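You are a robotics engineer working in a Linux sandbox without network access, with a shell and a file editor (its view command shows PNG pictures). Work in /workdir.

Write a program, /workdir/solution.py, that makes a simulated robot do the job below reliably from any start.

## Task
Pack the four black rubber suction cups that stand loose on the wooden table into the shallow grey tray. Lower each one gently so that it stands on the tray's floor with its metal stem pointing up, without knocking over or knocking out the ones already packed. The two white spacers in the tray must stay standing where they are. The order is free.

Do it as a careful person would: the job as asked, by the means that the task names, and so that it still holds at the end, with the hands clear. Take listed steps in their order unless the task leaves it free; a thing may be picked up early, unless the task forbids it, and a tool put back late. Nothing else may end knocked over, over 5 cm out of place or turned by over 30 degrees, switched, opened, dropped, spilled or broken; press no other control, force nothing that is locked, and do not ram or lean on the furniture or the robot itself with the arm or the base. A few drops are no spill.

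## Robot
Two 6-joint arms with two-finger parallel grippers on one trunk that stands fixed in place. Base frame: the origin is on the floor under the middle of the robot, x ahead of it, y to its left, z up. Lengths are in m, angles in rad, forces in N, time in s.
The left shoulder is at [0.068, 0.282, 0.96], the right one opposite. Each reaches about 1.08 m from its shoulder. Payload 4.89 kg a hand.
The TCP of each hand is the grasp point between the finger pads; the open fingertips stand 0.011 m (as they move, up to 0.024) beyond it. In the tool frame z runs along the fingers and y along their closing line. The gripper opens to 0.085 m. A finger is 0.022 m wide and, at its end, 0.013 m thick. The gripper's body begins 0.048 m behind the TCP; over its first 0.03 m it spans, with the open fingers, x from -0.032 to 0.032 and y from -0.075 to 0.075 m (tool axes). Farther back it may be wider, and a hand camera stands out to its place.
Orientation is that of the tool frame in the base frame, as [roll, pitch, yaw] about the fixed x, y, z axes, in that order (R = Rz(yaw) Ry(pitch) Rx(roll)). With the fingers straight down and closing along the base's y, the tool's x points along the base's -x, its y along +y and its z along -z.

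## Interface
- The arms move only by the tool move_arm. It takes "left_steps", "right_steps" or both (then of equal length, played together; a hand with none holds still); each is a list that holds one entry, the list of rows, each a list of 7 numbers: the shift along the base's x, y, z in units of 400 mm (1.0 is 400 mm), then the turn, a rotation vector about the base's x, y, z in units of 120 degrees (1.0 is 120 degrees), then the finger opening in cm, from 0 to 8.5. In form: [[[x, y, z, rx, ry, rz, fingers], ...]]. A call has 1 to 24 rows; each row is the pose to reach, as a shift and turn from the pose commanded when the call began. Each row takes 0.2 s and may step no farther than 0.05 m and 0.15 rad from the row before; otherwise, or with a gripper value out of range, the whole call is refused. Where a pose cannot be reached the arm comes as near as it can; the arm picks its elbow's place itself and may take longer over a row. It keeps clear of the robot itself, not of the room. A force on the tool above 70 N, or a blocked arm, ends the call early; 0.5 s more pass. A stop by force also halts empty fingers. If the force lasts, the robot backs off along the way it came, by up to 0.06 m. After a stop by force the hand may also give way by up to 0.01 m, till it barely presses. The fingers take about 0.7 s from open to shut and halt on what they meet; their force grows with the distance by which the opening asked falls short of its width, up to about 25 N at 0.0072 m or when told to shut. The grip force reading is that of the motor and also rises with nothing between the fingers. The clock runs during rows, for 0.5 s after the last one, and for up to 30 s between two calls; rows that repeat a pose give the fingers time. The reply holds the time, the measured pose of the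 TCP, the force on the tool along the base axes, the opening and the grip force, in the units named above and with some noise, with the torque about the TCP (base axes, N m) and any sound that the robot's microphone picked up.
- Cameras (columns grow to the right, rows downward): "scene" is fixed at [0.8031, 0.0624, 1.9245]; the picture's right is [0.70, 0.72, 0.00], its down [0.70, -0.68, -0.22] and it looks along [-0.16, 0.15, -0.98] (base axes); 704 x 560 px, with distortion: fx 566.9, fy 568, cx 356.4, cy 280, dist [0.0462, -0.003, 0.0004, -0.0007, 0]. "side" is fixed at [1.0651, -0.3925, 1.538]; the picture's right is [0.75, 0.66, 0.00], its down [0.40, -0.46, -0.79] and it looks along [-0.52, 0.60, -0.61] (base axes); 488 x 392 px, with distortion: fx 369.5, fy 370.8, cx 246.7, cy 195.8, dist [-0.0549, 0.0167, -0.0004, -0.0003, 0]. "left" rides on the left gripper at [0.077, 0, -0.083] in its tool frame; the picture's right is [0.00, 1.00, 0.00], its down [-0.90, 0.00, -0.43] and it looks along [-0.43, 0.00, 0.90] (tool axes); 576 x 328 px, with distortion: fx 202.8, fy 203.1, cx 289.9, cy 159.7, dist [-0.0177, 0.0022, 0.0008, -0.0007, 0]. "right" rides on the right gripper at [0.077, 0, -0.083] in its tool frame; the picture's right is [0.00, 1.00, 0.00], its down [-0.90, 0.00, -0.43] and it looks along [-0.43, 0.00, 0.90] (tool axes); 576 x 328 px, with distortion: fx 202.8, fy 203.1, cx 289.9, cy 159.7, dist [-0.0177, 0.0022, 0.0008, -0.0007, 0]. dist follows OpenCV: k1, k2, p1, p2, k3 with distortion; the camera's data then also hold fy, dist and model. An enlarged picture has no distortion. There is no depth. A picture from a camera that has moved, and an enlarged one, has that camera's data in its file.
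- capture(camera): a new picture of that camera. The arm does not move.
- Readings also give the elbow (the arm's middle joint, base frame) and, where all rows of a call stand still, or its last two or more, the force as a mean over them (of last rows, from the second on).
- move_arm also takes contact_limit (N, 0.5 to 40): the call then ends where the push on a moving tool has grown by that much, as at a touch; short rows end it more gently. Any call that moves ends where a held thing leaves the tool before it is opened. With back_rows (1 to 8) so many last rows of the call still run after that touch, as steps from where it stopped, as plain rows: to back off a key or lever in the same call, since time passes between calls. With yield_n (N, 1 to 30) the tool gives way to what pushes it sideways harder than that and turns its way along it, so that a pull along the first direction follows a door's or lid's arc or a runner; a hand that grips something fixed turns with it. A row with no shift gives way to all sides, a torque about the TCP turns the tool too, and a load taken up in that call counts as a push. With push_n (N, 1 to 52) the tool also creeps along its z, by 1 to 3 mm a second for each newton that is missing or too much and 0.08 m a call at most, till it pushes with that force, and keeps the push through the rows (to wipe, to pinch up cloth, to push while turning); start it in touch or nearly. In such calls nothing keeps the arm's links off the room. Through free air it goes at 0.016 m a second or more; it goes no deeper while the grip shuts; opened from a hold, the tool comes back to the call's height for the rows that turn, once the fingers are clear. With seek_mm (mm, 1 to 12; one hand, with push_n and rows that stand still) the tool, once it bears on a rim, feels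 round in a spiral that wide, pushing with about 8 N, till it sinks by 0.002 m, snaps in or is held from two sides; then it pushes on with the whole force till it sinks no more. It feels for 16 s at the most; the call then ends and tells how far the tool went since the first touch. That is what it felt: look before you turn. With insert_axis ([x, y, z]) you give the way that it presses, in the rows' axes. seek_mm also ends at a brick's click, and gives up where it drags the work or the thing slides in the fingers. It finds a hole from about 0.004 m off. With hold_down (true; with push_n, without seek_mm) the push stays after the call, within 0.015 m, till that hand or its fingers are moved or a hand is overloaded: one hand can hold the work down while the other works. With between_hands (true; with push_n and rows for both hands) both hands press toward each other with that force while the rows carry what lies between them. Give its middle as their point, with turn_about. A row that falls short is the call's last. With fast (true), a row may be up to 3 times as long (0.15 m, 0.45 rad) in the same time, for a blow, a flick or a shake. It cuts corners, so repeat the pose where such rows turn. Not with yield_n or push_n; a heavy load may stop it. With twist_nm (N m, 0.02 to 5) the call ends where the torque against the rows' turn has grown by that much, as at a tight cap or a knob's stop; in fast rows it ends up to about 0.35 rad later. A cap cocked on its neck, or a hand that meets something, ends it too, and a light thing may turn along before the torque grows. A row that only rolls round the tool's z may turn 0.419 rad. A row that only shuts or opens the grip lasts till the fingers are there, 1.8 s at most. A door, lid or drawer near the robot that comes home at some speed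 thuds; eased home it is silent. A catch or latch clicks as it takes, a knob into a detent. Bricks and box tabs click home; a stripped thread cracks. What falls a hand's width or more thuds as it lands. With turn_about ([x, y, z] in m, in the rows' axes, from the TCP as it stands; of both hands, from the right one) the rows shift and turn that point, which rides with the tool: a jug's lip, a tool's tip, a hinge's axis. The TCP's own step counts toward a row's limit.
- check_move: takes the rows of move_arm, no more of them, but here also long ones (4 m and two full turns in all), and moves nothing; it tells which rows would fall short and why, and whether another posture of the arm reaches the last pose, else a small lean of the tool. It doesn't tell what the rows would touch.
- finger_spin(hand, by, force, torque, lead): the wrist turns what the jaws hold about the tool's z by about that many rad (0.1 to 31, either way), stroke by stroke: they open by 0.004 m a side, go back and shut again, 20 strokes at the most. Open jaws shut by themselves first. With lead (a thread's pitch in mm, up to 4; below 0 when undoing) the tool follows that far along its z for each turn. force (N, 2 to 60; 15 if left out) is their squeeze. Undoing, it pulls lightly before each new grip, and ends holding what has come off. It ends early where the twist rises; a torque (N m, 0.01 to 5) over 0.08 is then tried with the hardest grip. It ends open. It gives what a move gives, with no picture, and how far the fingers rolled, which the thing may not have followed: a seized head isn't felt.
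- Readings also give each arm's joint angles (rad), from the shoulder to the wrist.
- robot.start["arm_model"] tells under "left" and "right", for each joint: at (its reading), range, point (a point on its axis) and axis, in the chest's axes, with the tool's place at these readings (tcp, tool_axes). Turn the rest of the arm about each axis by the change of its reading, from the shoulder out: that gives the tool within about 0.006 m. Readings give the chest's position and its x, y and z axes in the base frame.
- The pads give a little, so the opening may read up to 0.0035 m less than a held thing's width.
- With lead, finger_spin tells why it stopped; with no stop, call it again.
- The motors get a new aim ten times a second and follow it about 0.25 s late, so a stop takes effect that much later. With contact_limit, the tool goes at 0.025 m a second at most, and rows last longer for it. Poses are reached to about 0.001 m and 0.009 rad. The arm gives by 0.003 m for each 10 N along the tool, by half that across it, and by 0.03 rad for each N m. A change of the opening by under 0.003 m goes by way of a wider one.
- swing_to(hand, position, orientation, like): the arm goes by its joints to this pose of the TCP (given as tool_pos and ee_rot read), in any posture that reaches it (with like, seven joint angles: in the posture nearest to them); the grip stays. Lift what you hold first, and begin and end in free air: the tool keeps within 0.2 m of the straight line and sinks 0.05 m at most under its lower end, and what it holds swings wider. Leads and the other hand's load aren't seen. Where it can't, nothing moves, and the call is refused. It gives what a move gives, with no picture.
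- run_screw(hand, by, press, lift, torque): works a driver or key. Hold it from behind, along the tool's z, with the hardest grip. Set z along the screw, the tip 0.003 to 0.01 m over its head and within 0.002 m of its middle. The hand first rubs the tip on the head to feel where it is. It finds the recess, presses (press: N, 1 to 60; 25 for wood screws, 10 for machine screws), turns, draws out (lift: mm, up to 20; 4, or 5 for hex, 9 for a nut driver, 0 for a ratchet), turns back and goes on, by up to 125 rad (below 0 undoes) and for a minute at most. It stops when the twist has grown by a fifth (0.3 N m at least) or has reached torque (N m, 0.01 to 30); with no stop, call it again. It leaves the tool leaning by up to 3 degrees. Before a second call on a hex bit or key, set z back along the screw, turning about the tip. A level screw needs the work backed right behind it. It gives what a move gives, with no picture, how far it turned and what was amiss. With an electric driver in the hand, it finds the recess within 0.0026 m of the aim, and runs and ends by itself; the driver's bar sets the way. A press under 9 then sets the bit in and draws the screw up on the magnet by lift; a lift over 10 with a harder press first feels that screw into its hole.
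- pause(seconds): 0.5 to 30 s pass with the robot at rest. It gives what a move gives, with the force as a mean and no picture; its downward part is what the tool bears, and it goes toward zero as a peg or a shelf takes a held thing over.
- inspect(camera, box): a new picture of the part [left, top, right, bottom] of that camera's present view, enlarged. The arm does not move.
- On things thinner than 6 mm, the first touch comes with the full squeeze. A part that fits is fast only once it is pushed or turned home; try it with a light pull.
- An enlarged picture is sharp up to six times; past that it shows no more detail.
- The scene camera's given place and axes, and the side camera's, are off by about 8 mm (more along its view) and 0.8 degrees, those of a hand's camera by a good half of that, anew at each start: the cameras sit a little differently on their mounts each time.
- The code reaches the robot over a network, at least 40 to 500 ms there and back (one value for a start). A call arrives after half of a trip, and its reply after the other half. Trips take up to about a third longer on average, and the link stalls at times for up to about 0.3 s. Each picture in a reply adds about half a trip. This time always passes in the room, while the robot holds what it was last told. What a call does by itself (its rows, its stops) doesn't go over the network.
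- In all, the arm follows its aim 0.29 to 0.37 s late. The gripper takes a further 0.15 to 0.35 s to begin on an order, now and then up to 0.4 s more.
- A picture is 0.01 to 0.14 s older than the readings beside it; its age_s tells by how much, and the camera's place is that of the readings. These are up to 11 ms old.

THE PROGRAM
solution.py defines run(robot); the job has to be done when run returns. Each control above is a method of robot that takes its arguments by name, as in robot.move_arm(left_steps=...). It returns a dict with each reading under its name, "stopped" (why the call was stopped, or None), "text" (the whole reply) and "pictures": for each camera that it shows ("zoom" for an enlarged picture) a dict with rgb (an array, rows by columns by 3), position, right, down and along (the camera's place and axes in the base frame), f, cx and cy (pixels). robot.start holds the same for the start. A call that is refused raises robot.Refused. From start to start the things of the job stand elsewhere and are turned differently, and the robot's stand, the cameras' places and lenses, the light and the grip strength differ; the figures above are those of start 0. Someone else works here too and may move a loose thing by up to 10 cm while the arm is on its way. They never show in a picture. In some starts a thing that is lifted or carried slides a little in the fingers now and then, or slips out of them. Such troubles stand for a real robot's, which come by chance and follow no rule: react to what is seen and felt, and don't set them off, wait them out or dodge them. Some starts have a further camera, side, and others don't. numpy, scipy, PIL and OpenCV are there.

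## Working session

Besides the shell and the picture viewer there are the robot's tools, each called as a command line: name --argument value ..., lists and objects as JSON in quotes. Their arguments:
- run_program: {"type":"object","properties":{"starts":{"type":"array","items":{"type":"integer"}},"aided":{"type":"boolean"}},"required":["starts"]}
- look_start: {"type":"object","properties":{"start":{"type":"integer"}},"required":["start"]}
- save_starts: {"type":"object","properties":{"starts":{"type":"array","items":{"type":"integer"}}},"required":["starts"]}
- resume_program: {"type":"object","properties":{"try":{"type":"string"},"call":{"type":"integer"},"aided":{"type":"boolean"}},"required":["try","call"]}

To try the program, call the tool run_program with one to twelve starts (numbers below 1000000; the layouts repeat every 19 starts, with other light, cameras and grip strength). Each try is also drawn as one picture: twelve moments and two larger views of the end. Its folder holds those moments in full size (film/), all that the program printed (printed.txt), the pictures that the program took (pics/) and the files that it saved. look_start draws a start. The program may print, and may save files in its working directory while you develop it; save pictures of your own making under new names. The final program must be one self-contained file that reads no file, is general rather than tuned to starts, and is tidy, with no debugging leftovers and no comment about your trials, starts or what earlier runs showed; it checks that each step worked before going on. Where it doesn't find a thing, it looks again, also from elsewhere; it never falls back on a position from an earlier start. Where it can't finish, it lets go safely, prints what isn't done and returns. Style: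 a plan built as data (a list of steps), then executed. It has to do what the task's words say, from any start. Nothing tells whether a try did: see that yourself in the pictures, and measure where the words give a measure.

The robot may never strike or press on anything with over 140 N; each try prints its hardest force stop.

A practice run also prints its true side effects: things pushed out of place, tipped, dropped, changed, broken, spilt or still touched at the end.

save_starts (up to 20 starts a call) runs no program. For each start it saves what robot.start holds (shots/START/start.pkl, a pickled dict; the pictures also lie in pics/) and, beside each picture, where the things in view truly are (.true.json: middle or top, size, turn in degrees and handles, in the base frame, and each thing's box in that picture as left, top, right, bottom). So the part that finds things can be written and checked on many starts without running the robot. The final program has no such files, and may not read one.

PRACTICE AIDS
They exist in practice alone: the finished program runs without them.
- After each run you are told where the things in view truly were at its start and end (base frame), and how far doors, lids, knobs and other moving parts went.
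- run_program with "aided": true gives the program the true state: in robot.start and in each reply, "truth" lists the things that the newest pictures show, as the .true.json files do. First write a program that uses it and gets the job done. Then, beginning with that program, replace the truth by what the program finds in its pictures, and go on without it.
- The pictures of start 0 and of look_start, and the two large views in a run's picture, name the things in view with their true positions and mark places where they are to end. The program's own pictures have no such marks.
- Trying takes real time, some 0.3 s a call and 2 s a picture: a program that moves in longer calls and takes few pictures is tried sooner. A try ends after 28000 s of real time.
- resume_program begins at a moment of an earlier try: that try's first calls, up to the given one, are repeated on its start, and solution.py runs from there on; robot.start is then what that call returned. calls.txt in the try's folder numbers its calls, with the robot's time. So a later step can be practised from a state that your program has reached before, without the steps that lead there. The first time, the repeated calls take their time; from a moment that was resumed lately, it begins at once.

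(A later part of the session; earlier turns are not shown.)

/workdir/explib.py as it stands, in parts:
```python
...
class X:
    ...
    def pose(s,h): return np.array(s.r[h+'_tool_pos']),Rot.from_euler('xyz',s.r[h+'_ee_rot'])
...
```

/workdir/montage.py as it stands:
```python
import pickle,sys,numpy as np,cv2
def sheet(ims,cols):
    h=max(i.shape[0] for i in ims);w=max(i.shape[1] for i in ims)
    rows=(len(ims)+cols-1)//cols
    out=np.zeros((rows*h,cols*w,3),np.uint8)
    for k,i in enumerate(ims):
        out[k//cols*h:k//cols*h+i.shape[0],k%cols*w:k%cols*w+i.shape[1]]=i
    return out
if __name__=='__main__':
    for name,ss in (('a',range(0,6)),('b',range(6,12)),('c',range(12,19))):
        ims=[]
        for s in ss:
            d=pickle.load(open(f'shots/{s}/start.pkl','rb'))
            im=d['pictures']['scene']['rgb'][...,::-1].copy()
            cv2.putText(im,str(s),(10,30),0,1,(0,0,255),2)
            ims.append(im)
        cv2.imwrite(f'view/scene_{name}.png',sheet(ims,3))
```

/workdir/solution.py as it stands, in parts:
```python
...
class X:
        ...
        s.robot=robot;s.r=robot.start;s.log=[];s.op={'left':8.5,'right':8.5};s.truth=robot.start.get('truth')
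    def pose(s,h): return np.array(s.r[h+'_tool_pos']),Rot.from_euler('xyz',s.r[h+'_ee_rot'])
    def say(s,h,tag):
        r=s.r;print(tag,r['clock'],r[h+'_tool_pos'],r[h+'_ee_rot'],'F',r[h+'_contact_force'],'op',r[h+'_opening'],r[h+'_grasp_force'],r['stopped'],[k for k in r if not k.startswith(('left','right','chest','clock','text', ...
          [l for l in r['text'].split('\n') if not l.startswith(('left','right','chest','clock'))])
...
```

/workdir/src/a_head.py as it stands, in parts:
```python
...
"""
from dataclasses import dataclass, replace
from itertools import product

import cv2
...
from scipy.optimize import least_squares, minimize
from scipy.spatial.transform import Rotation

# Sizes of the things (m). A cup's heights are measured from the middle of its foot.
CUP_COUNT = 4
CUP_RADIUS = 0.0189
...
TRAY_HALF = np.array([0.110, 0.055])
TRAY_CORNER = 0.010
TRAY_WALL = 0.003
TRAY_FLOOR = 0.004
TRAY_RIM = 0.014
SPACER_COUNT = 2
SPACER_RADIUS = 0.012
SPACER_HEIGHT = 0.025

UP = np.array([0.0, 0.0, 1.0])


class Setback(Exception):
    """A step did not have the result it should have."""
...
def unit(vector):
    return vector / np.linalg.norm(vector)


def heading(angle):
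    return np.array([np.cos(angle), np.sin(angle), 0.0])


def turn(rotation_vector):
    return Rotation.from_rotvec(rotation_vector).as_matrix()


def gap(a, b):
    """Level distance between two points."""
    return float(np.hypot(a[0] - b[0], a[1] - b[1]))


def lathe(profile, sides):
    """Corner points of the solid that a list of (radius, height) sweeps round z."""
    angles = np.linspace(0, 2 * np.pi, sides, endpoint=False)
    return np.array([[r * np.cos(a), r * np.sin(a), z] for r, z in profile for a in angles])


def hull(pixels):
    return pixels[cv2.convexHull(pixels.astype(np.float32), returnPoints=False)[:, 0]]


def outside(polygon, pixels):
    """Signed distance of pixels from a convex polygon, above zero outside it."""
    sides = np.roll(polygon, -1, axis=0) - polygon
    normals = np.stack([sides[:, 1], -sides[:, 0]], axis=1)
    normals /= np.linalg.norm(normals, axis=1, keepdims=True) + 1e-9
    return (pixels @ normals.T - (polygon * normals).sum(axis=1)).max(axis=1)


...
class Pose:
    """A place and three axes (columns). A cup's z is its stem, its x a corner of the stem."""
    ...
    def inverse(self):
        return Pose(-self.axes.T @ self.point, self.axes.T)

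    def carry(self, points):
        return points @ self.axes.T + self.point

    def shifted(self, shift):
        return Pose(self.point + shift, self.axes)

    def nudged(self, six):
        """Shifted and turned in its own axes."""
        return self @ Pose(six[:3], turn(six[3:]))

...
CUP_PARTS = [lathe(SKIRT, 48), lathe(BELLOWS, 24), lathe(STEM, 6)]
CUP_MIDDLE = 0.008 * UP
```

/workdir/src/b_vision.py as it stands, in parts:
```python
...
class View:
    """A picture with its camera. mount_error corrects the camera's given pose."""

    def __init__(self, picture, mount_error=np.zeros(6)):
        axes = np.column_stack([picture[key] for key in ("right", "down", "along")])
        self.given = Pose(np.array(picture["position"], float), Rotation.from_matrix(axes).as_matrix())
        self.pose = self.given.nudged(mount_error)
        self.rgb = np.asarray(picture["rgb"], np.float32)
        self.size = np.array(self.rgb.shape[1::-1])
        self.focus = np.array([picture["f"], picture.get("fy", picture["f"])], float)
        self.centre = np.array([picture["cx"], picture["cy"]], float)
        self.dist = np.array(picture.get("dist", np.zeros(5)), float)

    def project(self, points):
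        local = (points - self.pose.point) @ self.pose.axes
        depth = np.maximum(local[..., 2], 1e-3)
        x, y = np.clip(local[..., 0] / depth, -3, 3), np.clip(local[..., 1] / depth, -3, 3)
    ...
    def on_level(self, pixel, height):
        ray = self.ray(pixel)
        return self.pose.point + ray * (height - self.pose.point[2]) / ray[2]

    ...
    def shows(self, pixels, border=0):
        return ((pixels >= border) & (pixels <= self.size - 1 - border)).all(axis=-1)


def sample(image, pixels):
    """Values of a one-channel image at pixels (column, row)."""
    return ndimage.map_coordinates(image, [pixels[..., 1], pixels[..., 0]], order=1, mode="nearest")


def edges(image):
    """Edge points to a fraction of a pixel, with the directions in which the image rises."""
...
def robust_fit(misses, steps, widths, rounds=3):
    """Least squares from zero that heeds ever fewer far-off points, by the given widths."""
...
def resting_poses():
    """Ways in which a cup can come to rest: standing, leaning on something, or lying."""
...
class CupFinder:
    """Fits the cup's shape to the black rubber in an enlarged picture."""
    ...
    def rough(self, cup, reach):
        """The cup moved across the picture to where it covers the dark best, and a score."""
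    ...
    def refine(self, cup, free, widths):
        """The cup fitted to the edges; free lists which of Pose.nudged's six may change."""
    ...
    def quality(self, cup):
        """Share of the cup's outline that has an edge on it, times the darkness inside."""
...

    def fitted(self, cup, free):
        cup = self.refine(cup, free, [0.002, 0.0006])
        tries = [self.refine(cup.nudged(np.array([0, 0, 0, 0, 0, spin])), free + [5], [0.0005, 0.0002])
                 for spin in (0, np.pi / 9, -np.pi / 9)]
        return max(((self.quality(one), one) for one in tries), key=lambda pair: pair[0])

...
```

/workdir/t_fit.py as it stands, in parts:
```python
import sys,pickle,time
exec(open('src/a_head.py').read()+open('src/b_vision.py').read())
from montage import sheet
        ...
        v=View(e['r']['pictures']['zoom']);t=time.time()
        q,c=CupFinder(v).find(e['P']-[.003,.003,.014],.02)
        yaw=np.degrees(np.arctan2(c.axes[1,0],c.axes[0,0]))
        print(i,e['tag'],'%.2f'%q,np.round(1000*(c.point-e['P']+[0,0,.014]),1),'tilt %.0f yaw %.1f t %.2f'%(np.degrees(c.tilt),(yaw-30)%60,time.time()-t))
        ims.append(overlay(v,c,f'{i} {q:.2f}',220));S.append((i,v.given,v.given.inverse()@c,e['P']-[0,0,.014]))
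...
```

```bash
cd /workdir; python3 - <<'E'
s=open('src/b_vision.py').read()
a=s.index('    def fitted(self, cup, free):')
s=s[:a]+'''    def spun(self, cup):
        """The cup turned about its axis so that the stem's flats lie on the edges."""
        scale = self.view.scale(cup.point)
        tries = [cup.nudged(np.array([0, 0, 0, 0, 0, spin])) for spin in np.radians(np.arange(0, 60, 2))]
        misses = [outside(hull(self.view.project(one.carry(CUP_PARTS[2]))), self.edges) / scale for one in tries]
        return tries[int(np.argmax([np.exp(-(miss / 0.0003) ** 2).sum() for miss in misses]))]

    def fitted(self, cup, free):
        cup = self.spun(self.refine(cup, free, [0.002, 0.0007]))
        cup = self.spun(self.refine(cup, [0, 1, 2, 3, 4], [0.0006, 0.00025]))
        return self.quality(cup), cup

    def find(self, spot, reach):
        """The cup within reach of a spot on its support, or None."""
        standing, *others = [self.rough(pose.shifted(spot), reach) for pose in resting_poses()]
        others.sort(key=lambda pair: -pair[0])
        best, cup = self.fitted(standing[1], [0, 1, 2])
        for score, guess in others[:5]:
            if best < 0.85 and score > 0.3:
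                best, cup = max((best, cup), self.fitted(guess, [0, 1, 2, 3, 4]), key=lambda pair: pair[0])
        self.best=best
        return cup if best > 0.62 else None


# ---------------------------------------------------------------- finding the rest

class TopView:
    """A picture laid out on a level square: rows run along x, columns along y."""

    def __init__(self, view, middle, half, cell):
        steps = np.arange(-half, half + cell / 2, cell)
        self.cell = cell
        self.points = middle + np.stack(np.meshgrid(steps, steps, [0.0], indexing="ij"), axis=-1)[:, :, 0]
        self.pixels = view.project(self.points).astype(np.float32)
        self.seen = view.shows(self.pixels, 2) & (self.pixels[..., 1] < view.free_rows)

    def of(self, image):
        return cv2.remap(image, self.pixels[..., 0], self.pixels[..., 1], cv2.INTER_LINEAR)

    def mean(self, values, kernel, least=0.5):
        """Mean of the seen values under a kernel, at every cell; nan where too few are seen."""
        kernel = np.float32(kernel / kernel.sum())
        total, weight = (cv2.filter2D(np.float32(layer), -1, kernel, borderType=cv2.BORDER_CONSTANT)
                         for layer in (values * self.seen, self.seen))
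        return np.where(weight > least, total / np.maximum(weight, least), np.nan)

    def offsets(self, reach):
        steps = np.arange(-round(reach / self.cell), round(reach / self.cell) + 1) * self.cell
        return np.stack(np.meshgrid(steps, steps, indexing="ij"), axis=-1)

    def ring(self, values, inner, outer):
        radii = np.linalg.norm(self.offsets(outer), axis=-1)
        return self.mean(values, (radii >= inner) & (radii <= outer))

    def peaks(self, score, least, apart, most):
        score, found = np.nan_to_num(score, nan=-1.0), []
        while len(found) < most and score.max() > least:
            found.append(self.points[np.unravel_index(score.argmax(), score.shape)])
            score[np.linalg.norm(self.points - found[-1], axis=-1) < apart] = -1
        return found


class Colours:
    """How grey and how bright each pixel is, measured against the table's wood."""

    def __init__(self, view):
        rgb = cv2.GaussianBlur(view.rgb, (0, 0), 0.7) + 8
        yellow = np.log(rgb[..., :2].mean(axis=2) / rgb[..., 2])
        red = np.log(rgb[..., 0] / rgb[..., 1])
        value = rgb.max(axis=2)
        lit = value > 0.6 * np.percentile(value, 90)
        wood = lit & (yellow > np.percentile(yellow[lit], 90) - 0.2)
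        self.bright = value / np.median(value[wood])
        self.blue = rgb[..., 2] / np.median(value[wood])
        yellow, red = yellow - np.median(yellow[wood]), red - np.median(red[wood])
        self.grey = np.float32(np.clip((-yellow - 0.14) / 0.16, 0, 1))
        self.foreign = np.float32((yellow < -0.17) | (yellow > 0.3) | (red > 0.16) | (self.bright < 0.4))


def dark_spots(view, middle, half):
    """Places on the level of middle where something black of a cup's size is, the likeliest first."""
    top = TopView(view, middle + CUP_MIDDLE, half, 0.002)
    dark = np.clip((0.47 - top.of(Colours(view).bright)) / 0.15, 0, 1)
    score = top.ring(dark, 0, 0.016) - 1.5 * top.ring(dark, 0.027, 0.033)
    return [spot - CUP_MIDDLE for spot in top.peaks(score, 0.3, 0.03, 10)]


def tray_distance(offsets):
    """Signed distance from the tray's outer wall of level offsets along and across it."""
    beyond = np.abs(offsets) - (TRAY_HALF - TRAY_CORNER)
    return np.linalg.norm(np.maximum(beyond, 0), axis=-1) + np.minimum(beyond.max(axis=-1), 0) - TRAY_CORNER


def tray_outline(height):
    corners = [[*(np.array(signs) * (TRAY_HALF - TRAY_CORNER)), height] for signs in product((-1, 1), repeat=2)]
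    return (np.array(corners)[:, None] + lathe([(TRAY_CORNER, 0)], 16)).reshape(-1, 3)


def find_tray(view, middle, half):
    """The tray's pose (x along it, origin on the table), or None."""
    grey = Colours(view).grey
    top = TopView(view, middle + TRAY_RIM / 2 * UP, half, 0.004)
    laid_out, best, tray = top.of(grey), 0.6, None
    for angle in np.radians(np.arange(0, 180, 5)):
        distance = tray_distance(top.offsets(0.15) @ turn(angle * UP)[:2, :2])
        score = (top.mean(laid_out, (distance < 0) & (distance > -0.02), 0.35)
                 - top.mean(laid_out, (distance > 0.002) & (distance < 0.02), 0.35))
        for point in top.peaks(score, best, 0, 1):
            best, tray = np.nanmax(score), Pose(point - TRAY_RIM / 2 * UP, turn(angle * UP))
    if tray is None:
        return None
    body = np.vstack([tray_outline(0), tray_outline(TRAY_RIM)])
    spread, scale = np.eye(6)[:, [0, 1, 5]], view.scale(tray.point)
    points, _ = edges(grey)
    points = points[(np.abs(outside(hull(view.project(tray.carry(body))), points)) < 0.012 * scale)
                    & (points[:, 1] < view.free_rows)]

    def misses(change):
        return outside(hull(view.project(tray.nudged(spread @ change).carry(body))), points) / scale

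    return tray.nudged(spread @ robust_fit(misses, np.array([0.005, 0.005, 0.05]), [0.006, 0.003, 0.002]))


def find_spacers(view, tray):
    """Feet of the standing spacers: white rings with a dark hole, seen at their tops' height."""
    top = TopView(view, tray.point + (TRAY_FLOOR + SPACER_HEIGHT) * UP, 0.135, 0.001)
    blue = top.of(Colours(view).blue)
    face = top.ring(blue, 0.0055, 0.0105)
    score = np.minimum(face - top.ring(blue, 0.0135, 0.017), face - top.ring(blue, 0, 0.003))
    score += 0.3 * (face - top.ring(blue, 0.0135, 0.017)) + 0.3 * (face - top.ring(blue, 0, 0.003))
    score[tray_distance(tray.inverse().carry(top.points)[..., :2]) > -0.008] = -1
    global DBG; DBG=score,top
    return [spot - SPACER_HEIGHT * UP for spot in top.peaks(score, 0.15, 0.022, SPACER_COUNT)]
'''
s=s.replace('''    """A picture with its camera. mount_error corrects the camera's given pose."""

    def __init__(self, picture, mount_error=np.zeros(6)):
''','''    """A picture with its camera.

    mount_error corrects the camera's given pose. Rows from free_slope (the tangent of
    the angle below the camera's axis) on may show the robot's own fingers.
    """

    def __init__(self, picture, mount_error=np.zeros(6), free_slope=np.inf):
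''').replace('''        self.dist = np.array(picture.get("dist", np.zeros(5)), float)
''','''        self.dist = np.array(picture.get("dist", np.zeros(5)), float)
        self.free_rows = self.centre[1] + free_slope * self.focus[1]
''')
open('src/b_vision.py','w').write(s)
s=open('t_fit.py').read()
s=s.replace("q,c=CupFinder(v).find(e['P']-[.003,.003,.014],.02)","F=CupFinder(v);c=F.find(e['P']-[.003,.003,.014],.02);q=F.best\n        if c is None: print(i,'none',q);continue").replace("tilt %.0f","tilt %.1f")
open('t_fit.py','w').write(s)
E
export OMP_NUM_THREADS=1; python3 t_fit.py; cat > t_wide.py <<'E'
import sys,pickle,time,json,glob
exec(open('src/a_head.py').read()+open('src/b_vision.py').read())
from montage import sheet
ims=[]
for s in sorted(int(p.split('/')[1]) for p in glob.glob('shots/*')):
    d=pickle.load(open(f'shots/{s}/start.pkl','rb'))
    T=json.load(open(f'shots/{s}/pics/000_scene.true.json'))['things']
    cups=np.array([t['centre'] for t in T if 'cup' in t['name']]);tr=np.array([t['top'] for t in T if t['name']=='seal tray'][0])
    for cam in sys.argv[1:]:
        if cam not in d['pictures']: continue
        v=View(d['pictures'][cam]);t=time.time()
        mid=np.array([.7,0,.92])
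        sp=[p for p in dark_spots(v,mid,.85) if .3<p[0]<1.12]
        tray=find_tray(v,mid,.6)
        off=tray.point-tr if tray else np.zeros(3)
        e=[min(gap(p-off,c) for c in cups) for p in sp]
        spc=find_spacers(v,tray) if tray else []
        top3=[round(float(DBG[0][tuple(np.int32(np.round((p-DBG[1].points[0,0])[:2]/.001)))]),2) for p in DBG[1].peaks(DBG[0],-.5,.022,3)]
        print(s,cam,'off',np.round(off[:2]*1000),'yaw %.1f'%np.degrees(np.arctan2(tray.axes[1,0],tray.axes[0,0])) if tray else None,'cups',np.round(np.array(e)*1000),'sp',[np.round((p-tray.point)[:2]*1000).tolist() for p in spc],top3,'%.1fs'%(time.time()-t))
        im=v.rgb[...,::-1].astype(np.uint8).copy();im[Colours(v).foreign>0]//=2;im[Colours(v).foreign>0,2]=200
        ims.append(cv2.resize(im,(352,280),interpolation=cv2.INTER_AREA))
cv2.imwrite('view/a.png',sheet(ims[:20],5))
E
python3 t_wide.py scene
```

```text
0 cal 1.00 [-1.1  0.7 -1.1] tilt 0.3 yaw 44.0 t 0.39
1 cal 0.94 [-0.8 -0.2 -1.2] tilt 0.4 yaw 44.0 t 0.34
2 cal 0.92 [-0.8  0.3 -2.1] tilt 0.9 yaw 42.0 t 0.32
3 cal 1.00 [-1.   0.6 -1. ] tilt 0.4 yaw 44.0 t 0.33
4 none 0.0
11 none 0.20796054952284868
15 hover 0.92 [-0.8 -0.  -2.3] tilt 0.8 yaw 30.0 t 0.32
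17 pre 1.00 [-1.3 -0.1 -1.3] tilt 0.8 yaw 30.0 t 0.34
18 at 0.97 [-1.5 -0.3 -1.2] tilt 0.3 yaw 32.0 t 0.36
19 held 0.63 [-1.2 -1.8 -1.6] tilt 0.6 yaw 32.0 t 1.26
20 none 0.547283205986023
21 none 0.5349771474537096
23 placed 0.93 [-1.3  0.1 -2.2] tilt 0.8 yaw 14.0 t 0.34
24 hover 0.99 [-1.   0.6 -1. ] tilt 0.2 yaw 0.0 t 0.34
26 pre 1.00 [-1.5  0.2 -1.4] tilt 0.3 yaw 0.0 t 0.36
27 at 1.00 [-1.2  0.  -1.7] tilt 0.4 yaw 60.0 t 0.37
28 held 0.70 [-1.4 -0.8 -2. ] tilt 0.9 yaw 60.0 t 1.16
29 lifted 0.67 [ 0.5 -0.3 -2.1] tilt 1.0 yaw 58.0 t 0.94
30 carried 0.69 [-1.1 -0.6 -3.1] tilt 1.0 yaw 10.0 t 0.99
32 placed 0.98 [ 0.2 -1.7 -1.1] tilt 0.3 yaw 12.0 t 0.24
33 hover 1.00 [-0.8  0.6 -0.8] tilt 0.2 yaw 30.0 t 0.22
35 pre 1.00 [-1.3  0.7 -1.3] tilt 0.3 yaw 30.0 t 0.25
36 at 1.00 [-1.4  0.6 -1.6] tilt 0.4 yaw 30.0 t 0.27
37 held 0.65 [-1.8 -0.1 -1.9] tilt 0.9 yaw 28.0 t 0.94
38 none 0.24169248203898586
39 none 0.291040800511837
41 none 0.00018911067662494524
0 scene off [5. 4.] yaw 90.5 cups [  3.   5.   4.   4. 370. 239. 312.] sp [[24.0, 87.0], [-25.0, -86.0]] [0.84, 0.78, 0.02] 2.5s
1 scene off [2. 1.] yaw 89.6 cups [167.  12.  12.   5.   2. 208. 162. 108. 205. 157.] sp [[23.0, 85.0], [-29.0, -84.0]] [0.79, 0.75, 0.02] 2.9s
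2 scene off [8. 4.] yaw 90.1 cups [  3.   1.   2.   1. 431. 333. 452.] sp [[25.0, 86.0], [-25.0, -86.0]] [0.77, 0.68, 0.02] 2.7s
3 scene off [ 19. -20.] yaw 89.0 cups [  6.   7.   5. 399.   6. 155. 429. 196. 325.] sp [[26.0, 85.0], [-27.0, -85.0]] [0.84, 0.66, 0.05] 1.8s
4 scene off [4. 3.] yaw 89.6 cups [  1.   2.   4.   3. 328. 183. 444. 296.] sp [[26.0, 86.0], [-26.0, -86.0]] [0.7, 0.64, 0.02] 2.0s
5 scene off [11. -2.] yaw 90.6 cups [ 14.   9.   1.   8. 309. 165. 319. 190. 275.] sp [[20.0, 80.0], [-27.0, -87.0]] [0.68, 0.55, 0.06] 1.9s
6 scene off [ 2. 10.] yaw 89.6 cups [  3.   4.   5.   5.  95. 278. 302. 226.  96.] sp [[24.0, 86.0], [-27.0, -86.0]] [0.85, 0.62, 0.05] 2.0s
7 scene off [-2.  7.] yaw 89.0 cups [ 2.  2. 11. 11.] sp [[29.0, 86.0], [-25.0, -86.0]] [0.74, 0.73, 0.02] 1.8s
8 scene off [ 3. 15.] yaw 91.5 cups [ 24.  20.  14.   9. 296. 358.] sp [[25.0, 92.0], [-27.0, -75.0]] [0.62, 0.62, 0.05] 1.8s
9 scene off [ 2. -8.] yaw 89.9 cups [  0.   4.   1.   3. 408. 250. 559. 309.] sp [[-25.0, -85.0], [25.0, 85.0]] [0.68, 0.68, 0.03] 1.9s
10 scene off [-5.  7.] yaw 90.2 cups [5. 3. 3. 4.] sp [[26.0, 86.0], [-25.0, -86.0]] [0.72, 0.61, 0.03] 2.0s
11 scene off [ 3. 12.] yaw 90.1 cups [  9.   7.   7.   6. 257. 200. 326. 290. 232. 294.] sp [[25.0, 83.0], [-26.0, -88.0]] [0.9, 0.69, 0.05] 1.8s
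12 scene off [-14.   7.] yaw 88.8 cups [  6.   5.   5.   7. 246. 238. 419. 396.] sp [[-26.0, -85.0], [27.0, 86.0]] [0.76, 0.73, 0.04] 2.0s
13 scene off [-8.  1.] yaw 90.1 cups [  7.   2.   2.   4. 495. 316. 392.] sp [[26.0, 84.0], [-25.0, -86.0]] [0.83, 0.71, 0.03] 1.9s
14 scene off [ 6. -2.] yaw 90.2 cups [ 13.   9.   5.   6. 476. 388.] sp [[27.0, 81.0], [-23.0, -88.0]] [0.69, 0.57, 0.02] 1.9s
15 scene off [-5. -4.] yaw 89.7 cups [  8.   2.   7.   3. 138. 165. 172. 182. 378.] sp [[26.0, 87.0], [-25.0, -83.0]] [0.68, 0.67, 0.03] 1.9s
16 scene off [6. 9.] yaw 89.9 cups [  4.   2.   3.   3. 435. 356.] sp [[26.0, 85.0], [-25.0, -85.0]] [0.77, 0.7, 0.02] 1.9s
17 scene off [10. 13.] yaw 89.8 cups [  4.   5.   1.   3. 341. 414. 322. 340.] sp [[26.0, 87.0], [-27.0, -86.0]] [0.87, 0.76, 0.05] 1.9s
18 scene off [  4. -11.] yaw 89.6 cups [  3.   0.   3.   1. 194. 221.] sp [[25.0, 86.0], [-26.0, -85.0]] [0.68, 0.67, 0.02] 1.9s
```

View /workdir/view/a.png

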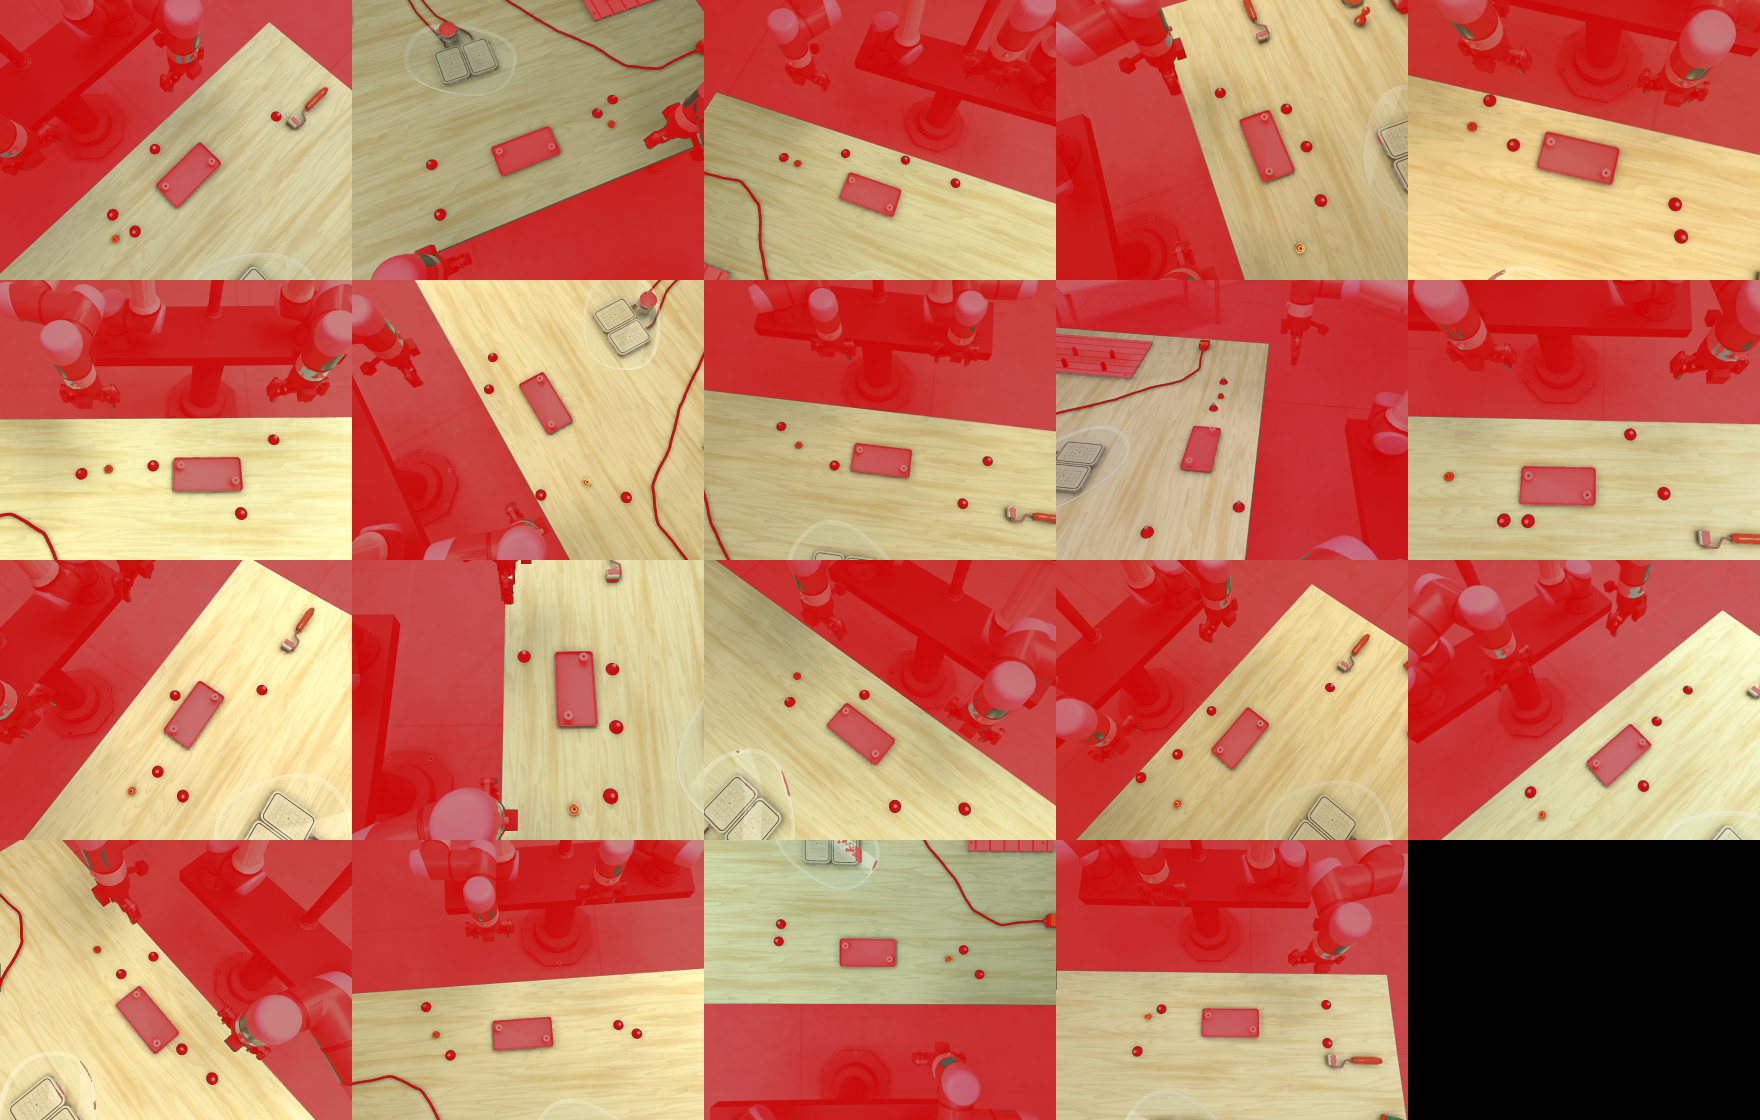

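```bash
cd /workdir; python3 - <<'E'
s=open('src/b_vision.py').read()
s=s.replace("    global DBG; DBG=score,top\n","").replace("        self.best=best\n","")
s=s.replace('''    score = np.minimum(face - top.ring(blue, 0.0135, 0.017), face - top.ring(blue, 0, 0.003))
    score += 0.3 * (face - top.ring(blue, 0.0135, 0.017)) + 0.3 * (face - top.ring(blue, 0, 0.003))
''','''    around, hole = face - top.ring(blue, 0.0135, 0.017), face - top.ring(blue, 0, 0.003)
    score = np.minimum(around, hole) + 0.3 * (around + hole)
''')
s=s.replace('''        self.foreign = np.float32((yellow < -0.17) | (yellow > 0.3) | (red > 0.16) | (self.bright < 0.4))
''','''        stark = cv2.morphologyEx(np.log(value), cv2.MORPH_GRADIENT, np.ones((3, 3))) > 0.22
        self.foreign = np.float32((yellow < -0.17) | (yellow > 0.3) | (red > 0.16) | (self.bright < 0.4) | stark)
''')
open('src/b_vision.py','w').write(s)
s=open('src/a_head.py').read()
s=s.replace("from dataclasses import dataclass, replace\nfrom itertools import product\n","from copy import copy\nfrom dataclasses import dataclass\nfrom itertools import permutations, product\n")
s=s.replace("from scipy.spatial.transform import Rotation\n","from scipy.spatial import cKDTree\nfrom scipy.spatial.transform import Rotation, Slerp\n")
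s=s.replace('''
UP = np.array''','''CLUTTER_HEIGHT = 0.035  # taken for any other thing on the table

# The hand (m, tool axes).
TIP = 0.0242  # how far the nearly shut fingertips stand beyond the TCP
FINGER_HALF = 0.011
FINGER_THICK = 0.013
FINGER_SLOPE = 0.09  # in a hand's picture the fingers begin this far (tangent) under the axis
TRAVEL_OPENING = 0.030
LEANS = np.radians([0, 10, 20, 30, 40])  # leaning the fingers outward lengthens the reach
MOST_STRETCH = 0.975  # share of the straight arm's length that may be used

# Handling.
TOUCH_FORCE = 2.5
LOW_CARRY = 0.026  # height of a carried cup's foot over the table
HIGH_CARRY = 0.046
MOST_TILT = np.radians(4)  # of a cup that counts as standing
ROUNDS = 14

UP = np.array''')
s=s.replace('''def gap(a, b):''','''def bearing(vector):
    return float(np.arctan2(vector[1], vector[0]))


def wrapped(angle):
    return (angle + np.pi) % (2 * np.pi) - np.pi


def gap(a, b):''')
open('src/a_head.py','w').write(s)
E
cat > src/c_robot.py <<'E'


# ---------------------------------------------------------------- the robot

class Camera:
    """A fixed camera, or one that rides on a hand."""

    def __init__(self, robot, name, hand=None):
        self.robot, self.name, self.hand = robot, name, hand
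        self.mount_error = np.zeros(6)
        self.wide = self.mount = self.close = None

    def look(self):
        picture = self.robot.capture(camera=self.name)["pictures"][self.name]
        self.wide = View(picture, self.mount_error, FINGER_SLOPE if self.hand else np.inf)
        if self.hand:
            self.mount = self.hand.pose.inverse() @ self.wide.given
        return self.wide

    def enlarge(self, spot, reach):
        """An enlarged picture of a cup within reach of a spot, or None if that is out of view."""
        view = copy(self.wide)
        if self.hand:
            view.pose = (self.hand.pose @ self.mount).nudged(self.mount_error)
        middle, half = view.project(spot + CUP_MIDDLE), (0.025 + reach) * view.scale(spot)
        if not view.shows(middle, 4):
            return None
        box = np.concatenate([np.maximum(middle - half, 0), np.minimum(middle + half, view.size)])
        reply = self.robot.inspect(camera=self.name, box=[int(round(side)) for side in box])
        self.close = View(reply["pictures"]["zoom"], self.mount_error)
        return self.close

    def measure(self, spot, reach=0.012):
        """The pose of the cup within reach of a spot on its support, or None."""
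        view = self.enlarge(spot, reach)
        return CupFinder(view).find(spot, reach) if view else None


def attitude(yaw, lean):
    """Tool axes with the fingers down and leaning toward yaw, the camera behind them."""
    return turn(yaw * UP) @ turn([0, np.pi - lean, 0])


def hand_points(opening):
    """Points on the fingers, the body and the camera of a hand, in tool axes."""
    tip = TIP - 1.8 * opening ** 2
    fingers = product((-FINGER_HALF, 0, FINGER_HALF), opening / 2 + np.array([0, FINGER_THICK]), (tip, 0.008, -0.01))
    body = product((-0.032, 0, 0.032), (0, 0.025, 0.05, 0.075), (-0.048,))
    camera = product((0.055, 0.1), (0, 0.022), (-0.062, -0.095))
    half = np.array([*fingers, *body, *camera])
    return np.vstack([half, half * [1, -1, 1]])


class Hand:
    """One arm: its readings, its reach and its moves."""

    def __init__(self, robot, name):
        self.robot, self.name, self.reading = robot, name, robot.start
        self.camera = Camera(robot, name, self)
        self.calibrated = False
        self.opening = min(self.width, 0.085)
        model = robot.start["arm_model"][name]
        points, axes = np.array(model["point"]), np.array(model["axis"])
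        self.base = np.array(robot.start["chest position"]) + points[0]
        in_plane = points - np.outer((points - points[0]) @ axes[1], axes[1])
        self.arm_length = np.linalg.norm(in_plane[3] - in_plane[1]) + np.linalg.norm(in_plane[4] - in_plane[3])
        self.side_offset = (points[5] - points[0]) @ axes[1]
        self.wrist_link = abs((points[6] - points[5]) @ axes[5])
        self.wrist_to_tcp = abs((np.array(model["tcp"]) - points[5]) @ axes[6])
        self.home = Pose(self.base + [0.32, 0.03 * np.sign(self.base[1]), 0.24], attitude(0, 0))

    @property
    def pose(self):
        return Pose(np.array(self.reading[self.name + "_tool_pos"], float),
                    Rotation.from_euler("xyz", self.reading[self.name + "_ee_rot"]).as_matrix())

    @property
    def width(self):
        return self.reading[self.name + "_opening"]

    def stretch(self, pose):
        """How much of the straight arm's length a pose takes."""
        wrist = pose.point - self.wrist_to_tcp * pose.axes[:, 2] - self.base
        outward = bearing(wrist) - np.arcsin(np.clip(self.side_offset / np.hypot(*wrist[:2]), -1, 1))
        normal = heading(outward + np.pi / 2)
        link = self.wrist_link * unit(np.cross(pose.axes[:, 2], normal))
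        return np.linalg.norm(wrist - self.side_offset * normal - link) / self.arm_length

    def strain(self, pose):
        """How awkward a pose is for the arm; infinite if it is out of bounds."""
        stretch = self.stretch(pose)
        swing = abs(wrapped(bearing(pose.axes[:, 1]) - np.pi / 2 - bearing(pose.point - self.base)))
        if stretch > MOST_STRETCH or swing > np.radians(125):
            return np.inf
        return (max(stretch - 0.93, 0) / 0.035) ** 2 + 0.5 * swing ** 2

    def lookout(self, spot, distance, yaw=None):
        """A pose from which the camera sees a spot from that far, clear of the fingers."""
        yaw = bearing(spot - self.base) if yaw is None else yaw
        ahead = np.array([0.077, 0, -0.083]) + distance * np.array([-0.2, 0, 0.98])
        poses = [Pose(spot - axes @ ahead, axes) for axes in (attitude(yaw, lean) for lean in LEANS)]
        pose = next((pose for pose in poses if self.stretch(pose) < 0.95), poses[-1])
        while self.stretch(pose) > 0.965:
            pose = pose.shifted(-0.005 * heading(bearing(pose.point - self.base)))
        return pose

    def send(self, origin, poses, **guard):
        """One call of rows; returns why it was stopped, or None."""
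        rows = [[*(pose.point - origin.point) / 0.4,
                 *Rotation.from_matrix(pose.axes @ origin.axes.T).as_rotvec() / np.radians(120),
                 100 * self.opening] for pose in poses]
        self.reading = self.robot.move_arm(**{self.name + "_steps": [np.array(rows).tolist()]}, **guard)
        return self.reading["stopped"]

    def move(self, *path, pace=0.045):
        """Through the poses, starting and ending softly, at most pace (m) a row."""
        path = [self.pose, *path]
        points = np.array([pose.point for pose in path])
        turns = Rotation.from_matrix([pose.axes for pose in path])
        rows = np.maximum(np.linalg.norm(np.diff(points, axis=0), axis=1) / pace,
                          (turns[1:] * turns[:-1].inv()).magnitude() / (2.8 * pace))
        marks = np.concatenate([[0], np.cumsum(rows + 1e-6)])
        axes_at, origin = Slerp(marks, turns), path[0]
        legs = np.linspace(0, marks[-1], int(marks[-1] / 16) + 2)
        for begin, end in zip(legs, legs[1:]):
            speeds = np.ones(int(end - begin) + 4)
            speeds[:3] *= (0.25, 0.5, 0.75)
            speeds[-3:] *= (0.75, 0.5, 0.25)
            stops = np.minimum(begin + (end - begin) * np.cumsum(speeds) / speeds.sum(), end)
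            poses = [Pose(np.array([np.interp(stop, marks, axis) for axis in points.T]), axes_at(stop).as_matrix())
                     for stop in stops]
            stopped = self.send(origin, poses + poses[-1:] * 2)
            if stopped:
                raise Setback(stopped)
            origin = poses[-1]
        if np.linalg.norm(self.pose.point - path[-1].point) > 0.012:
            raise Setback(f"the {self.name} hand fell short of its goal")

    def settle(self, pose, within=0.0012):
        """Take out what play in the joints has left of the way to a pose."""
        for _ in range(3):
            if np.linalg.norm(self.pose.point - pose.point) > within:
                self.move(pose, pace=0.01)

    def creep(self, shift, pace):
        """Slowly along a shift, pace (m) a row; says whether a touch ended it."""
        goal = self.pose.point + shift
        for left in range(int(np.linalg.norm(shift) / pace / 24) + 1, 0, -1):
            origin = self.pose
            part = (goal - origin.point) / left
            count = int(min(np.linalg.norm(part) / pace + 1, 24))
            stopped = self.send(origin, [origin.shifted(part * (row + 1) / count) for row in range(count)],
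                                contact_limit=TOUCH_FORCE)
            if stopped:
                return True
        return False

    def grip(self, opening):
        self.opening = opening
        self.send(self.pose, [self.pose] * 2)

    def rise(self, height):
        """Straight up to a height, drawing in where the arm would not reach."""
        pose = self.pose.shifted(max(height - self.pose.point[2], 0) * UP)
        clear = self.pose.shifted(min(pose.point[2] - self.pose.point[2], 0.025) * UP)
        while self.stretch(pose) > 0.985:
            pose = pose.shifted(-0.005 * heading(bearing(pose.point - self.base)))
        if pose.point[2] > self.pose.point[2] + 0.004:
            self.move(clear, pose, pace=0.025)
E
cat > src/d_plan.py <<'E'


# ---------------------------------------------------------------- room to move

class Chart:
    """Where the table is bare, from the pictures so far."""
    HALF, CELL = 0.9, 0.004

    def __init__(self, middle):
        self.middle = middle
        self.bare = np.zeros((int(round(2 * self.HALF / self.CELL)) + 1,) * 2, bool)
        self.clutter, self.inland = np.zeros((0, 3)), np.zeros(self.bare.shape)

    def note(self, view, cups, tray):
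        """Enter a picture. The cups and the tray are kept track of elsewhere."""
        top = TopView(view, self.middle, self.HALF, self.CELL)
        bare = top.of(Colours(view).foreign) < 0.3
        for cup in cups:
            bare |= np.linalg.norm((top.points - cup.point)[..., :2], axis=-1) < 0.036
        if tray:
            bare |= tray_distance(tray.inverse().carry(top.points)[..., :2]) < 0.018
        sight = view.pose.point - top.points
        steep = top.seen & (sight[..., 2] > 0.55 * np.linalg.norm(sight, axis=-1))
        self.bare[steep] = bare[steep]
        solid = ndimage.binary_opening(self.bare, iterations=11)
        table = np.zeros(self.bare.shape, np.uint8)
        if solid.any():
            cv2.fillConvexPoly(table, cv2.convexHull(np.argwhere(solid)[:, ::-1].astype(np.int32)), 1)
        self.inland = ndimage.distance_transform_edt(table) * self.CELL
        things = ~self.bare & (self.inland > 0.02)
        things &= ndimage.uniform_filter(np.float32(things), 3) > 0.3
        self.clutter = top.points[things] - self.middle + CLUTTER_HEIGHT * UP

    def tops(self):
        return self.clutter + self.middle

    def from_edge(self, points):
        """How far inside the table's edge points lie."""
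        return sample(self.inland, ((points - self.middle)[..., 1::-1] + self.HALF) / self.CELL)


def clearance(points, tops):
    """Least distance of points from things that reach from the table up to the points tops."""
    tops = tops[np.linalg.norm(tops[:, :2] - points[:, :2].mean(axis=0), axis=1) < 0.16]
    apart = points[:, None] - tops
    apart[..., 2] = np.maximum(apart[..., 2], 0)
    return np.linalg.norm(apart, axis=-1).min(initial=0.1)


def plan_slots(tray, spacers, packed, count):
    """Places on the tray's floor for more cups, as far from everything as can be."""
    to_tray = tray.inverse()
    discs = [(to_tray.carry(foot)[:2], SPACER_RADIUS + 0.005) for foot in spacers]
    discs += [(to_tray.carry(cup.point)[:2], CUP_RADIUS) for cup in packed]
    limit = TRAY_HALF - TRAY_WALL - CUP_RADIUS

    def rooms(flat):
        slots = flat.reshape(-1, 2)
        pairs = np.linalg.norm(slots[:, None] - slots, axis=-1)[np.triu_indices(count, 1)] - 2 * CUP_RADIUS
        beside = [np.linalg.norm(slots - middle, axis=1) - radius - CUP_RADIUS for middle, radius in discs]
        return np.concatenate([(limit - slots).ravel(), (limit + slots).ravel(), pairs, *beside])

    starts = np.random.default_rng(0).uniform(-limit, limit, (16, count, 2))
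    results = [minimize(lambda mm: np.logaddexp.reduce(-1000 * rooms(mm / 1000)), 1000 * start.ravel()).x / 1000
               for start in starts]
    best = max(results, key=lambda flat: rooms(flat).min())
    return [tray.carry(np.array([*slot, TRAY_FLOOR])) for slot in best.reshape(-1, 2)]


@dataclass
class Hold:
    """A way to hold a cup."""
    tool: Pose  # the tool in the cup's axes
    width: float  # of what the fingers shut on
    opening: float  # with which they come and go
    cost: float
    slant: np.ndarray  # the cup's axes when it is let go, but for a turn about the vertical


def stem_holds(lean):
    """The six holds across the stem's flats with the fingers leaning that far."""
    tip = (0.019 + 0.0047 * np.tan(lean)) * UP
    return [Hold(Pose(tip - TIP * axes[:, 2], axes), 0.0104, TRAVEL_OPENING, (lean / 0.35) ** 2, np.eye(3))
            for axes in (attitude(yaw, lean) for yaw in np.radians(np.arange(0, 360, 60)))]


@dataclass
class Errand:
    """One cup's way from where it is to where it is to stand."""
    hand: Hand
    cup: Pose
    goal: np.ndarray
    hold: Hold = None
    rest: Pose = None  # the cup's pose when it is let go
E
cat > src/e_job.py <<'E'


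# ---------------------------------------------------------------- the job

class Job:
    """What is known of the table, and the steps that plans are made of."""

    def __init__(self, robot):
        self.hands = [Hand(robot, "left"), Hand(robot, "right")]
        self.fixed = [Camera(robot, name) for name in ("scene", "side") if name in robot.start["pictures"]]
        self.ahead = np.array(robot.start["chest position"]) + [0.7, 0, 0]
        self.level = None  # the table's height
        self.level_felt = False
        self.chart = self.tray = self.carrying = None
        self.spacers, self.loose, self.packed = [], [], []
        self.set_down = []  # where cups were lowered into the tray

    # What is known.

    def at_level(self, point, height=0.0):
        return np.array([point[0], point[1], self.level + height])

    def over_tray(self, points):
        """Level distance from the tray's outer wall, below zero inside."""
        return tray_distance(self.tray.inverse().carry(points)[..., :2])

    def support(self, point):
        """The spot on the table or the tray's floor under a point."""
        return self.at_level(point, TRAY_FLOOR if self.tray and self.over_tray(point) < 0 else 0.0)

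    def stands_in_tray(self, cup):
        return (cup.tilt < MOST_TILT and abs(cup.point[2] - self.level - TRAY_FLOOR) < 0.005
                and self.over_tray(cup.point) < 0.002 - TRAY_WALL - CUP_RADIUS)

    def tops(self, but=None, rim=True):
        """Points on top of all that stands on the table, but for one cup."""
        parts = [self.chart.tops()]
        parts += [cup.carry(part[::2]) for cup in self.loose + self.packed if cup is not but for part in CUP_PARTS]
        parts += [foot + lathe([(SPACER_RADIUS, SPACER_HEIGHT), (0.005, SPACER_HEIGHT)], 16) for foot in self.spacers]
        if rim:
            corners = hull(tray_outline(0)[:, :2])
            wall = np.linspace(corners, np.roll(corners, 1, axis=0), 2)
            wall = np.vstack([np.linspace(a, b, int(gap(a, b) / 0.004) + 1) for a, b in zip(*wall)])
            parts.append(self.tray.carry(np.column_stack([wall, np.full(len(wall), TRAY_RIM)])))
        return np.vstack(parts)

    def free_spot(self, near, hand, but=None):
        """A bare place on the table, in easy reach and close to a point."""
        steps = np.arange(-0.4, 0.4, 0.01)
        spots = self.at_level(near) + np.array([[x, y, 0] for x, y in product(steps, steps)])
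        room = np.minimum.reduce([cKDTree(self.tops(but)[:, :2]).query(spots[:, :2])[0],
                                  self.chart.from_edge(spots) - 0.02, self.over_tray(spots)])
        cost = (np.linalg.norm(spots - near, axis=1) + 20 * np.maximum(0.07 - room, 0)
                + 5 * np.maximum(np.linalg.norm(spots - hand.base, axis=1) - 0.8, 0))
        return spots[cost.argmin()]

    def awkwardness(self, hand, tool, opening, tops):
        """The arm's strain in a pose, plus a cost for coming close to things."""
        strain = hand.strain(tool)
        if strain == np.inf:
            return np.inf
        points = tool.carry(hand_points(opening))
        if points[:, 2].min() < self.support(tool.point)[2] + 0.002:
            return np.inf
        return strain + 30 * max(1 - clearance(points, tops) / 0.012, 0) ** 2

    def best_rest(self, hand, hold, goal, tops):
        """The handiest way to let go of a cup at a goal, as (cost, the cup's pose)."""
        foot = goal + CUP_RADIUS * np.hypot(*hold.slant[:2, 2]) * UP
        yaw = bearing(goal - hand.base) - bearing(hold.slant @ hold.tool.axes[:, 1]) + np.pi / 2
        rests = [Pose(foot, turn((yaw + swing) * UP) @ hold.slant) for swing in np.radians(np.arange(-90, 91, 15))]
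        return min(((self.awkwardness(hand, rest @ hold.tool, hold.opening, tops), rest) for rest in rests),
                   key=lambda pair: pair[0])

    def best_hold(self, hand, cup, goal):
        """The handiest way to bring a cup to a goal, as (cost, hold, the cup's pose there)."""
        tops, options = self.tops(but=cup), []
        for lean in LEANS:
            holds = stem_holds(lean)
            costs = [hold.cost + self.awkwardness(hand, cup @ hold.tool, hold.opening, tops) for hold in holds]
            hold = holds[int(np.argmin(costs))]
            cost, rest = self.best_rest(hand, hold, goal, tops)
            options.append((min(costs) + cost, hold, rest))
        return min(options, key=lambda option: option[0])

    def route(self, errand, start):
        """A smooth, low way for the cup's foot that keeps off other things and the table's edge."""
        ends = np.array([start[:2], errand.goal[:2]])
        pulls = np.array(list(product(np.linspace(-1, 1, 9), repeat=2))) * np.clip(gap(*ends), 0.08, 0.25)
        share = np.linspace(0, 1, 41)[:, None, None, None]
        ways = ((1 - share) ** 2 * (ends[0] + share * (2 * ends[0] + 3 * pulls[:, None]))
                + share ** 2 * (ends[1] + (1 - share) * (2 * ends[1] + 3 * pulls[None]))).reshape(41, -1, 2)
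        ways = np.concatenate([ways, np.full(ways.shape[:2] + (1,), self.level)], axis=-1)
        things = cKDTree(self.tops(but=errand.cup, rim=False)[:, :2])
        room = things.query(ways[..., :2], distance_upper_bound=0.08)[0] - CUP_RADIUS
        wall = self.over_tray(ways)
        reach = np.linalg.norm(ways - errand.hand.base, axis=-1)
        risk = (1 + 40 * np.maximum(1 - room / 0.035, 0) ** 2
                + 12 * np.clip((CUP_RADIUS + 0.012 - np.abs(wall)) / 0.012, 0, 1)
                + 40 * np.maximum(1 - self.chart.from_edge(ways) / 0.07, 0) ** 2
                + 2000 * np.maximum(reach - max(reach[0, 0], reach[-1, 0], 0.8), 0))
        best = ((risk[1:] + risk[:-1]) * np.linalg.norm(np.diff(ways, axis=0), axis=-1)).sum(axis=0).argmin()
        tight = room[:, best] < np.where(wall[:, best] < 0, 0.007, 0.015)
        tight = ndimage.uniform_filter1d(ndimage.maximum_filter1d(np.float32(tight), 9), 5)
        return ways[:, best] + np.outer(LOW_CARRY + tight * (HIGH_CARRY - LOW_CARRY), UP)

    # Looking.

    def go_look(self, hand, spot, distance, yaw=None):
        """Bring one hand's camera over a spot, with the other hand out of the way."""
        for other in self.hands:
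            if other is not hand:
                self.park(other)
        hand.rise(self.level + 0.09)
        hand.opening = TRAVEL_OPENING
        hand.move(hand.lookout(spot, distance, yaw))
        return hand.camera.look()

    def sight(self, hand, near, distance=0.2, yaw=None):
        """Measure the loose cup that is nearest to where one was last seen."""
        view = self.go_look(hand, self.support(near.point), distance, yaw)
        spots = [spot for spot in dark_spots(view, self.at_level(near.point), 0.16)
                 if all(gap(spot, cup.point) > 0.02 for cup in self.packed + self.loose if cup is not near)]
        for spot in sorted(spots, key=lambda spot: gap(spot, near.point))[:3]:
            cup = hand.camera.measure(self.support(spot))
            if cup:
                moved = gap(cup.point, near.point)
                near.point, near.axes = cup.point, cup.axes
                self.chart.note(view, self.loose + self.packed, self.tray)
                return moved
        raise Setback("a cup is no longer where it was seen")

    def search(self, camera):
        """Add what one picture shows to the survey."""
        view, seen = camera.look(), []
        levels = self.ahead[2] + np.array([0, -0.15, -0.3, 0.15]) if self.level is None else [self.level]
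        for level in levels:
            for spot in dark_spots(view, np.append(self.ahead[:2], level), Chart.HALF):
                wanted = (0.3 < min(gap(spot, hand.base) for hand in self.hands) < 1.12
                          and all(gap(spot, cup.point) > 0.036 for cup in self.loose))
                if wanted and len(self.loose + seen) < CUP_COUNT:
                    seen += filter(None, [camera.measure(spot, 0.02)])
            if seen:
                break
        if self.level is None:
            if not seen:
                return
            self.level = float(np.median([cup.point[2] for cup in seen]))
        for cup in seen:
            height = self.level + CUP_RADIUS * np.sin(cup.tilt)
            self.loose.append(Pose(view.on_level(view.project(cup.point), height), cup.axes))
        self.tray = self.tray or find_tray(view, self.at_level(self.ahead), 0.7)
        self.chart = self.chart or Chart(self.at_level(self.ahead))
        self.chart.note(view, self.loose, self.tray)

    # Steps that prepare and end the work.

    def park(self, hand):
        if np.linalg.norm(hand.pose.point - hand.home.point) > 0.02:
            if self.level is not None:
                hand.rise(self.level + 0.09)
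            hand.move(hand.home)

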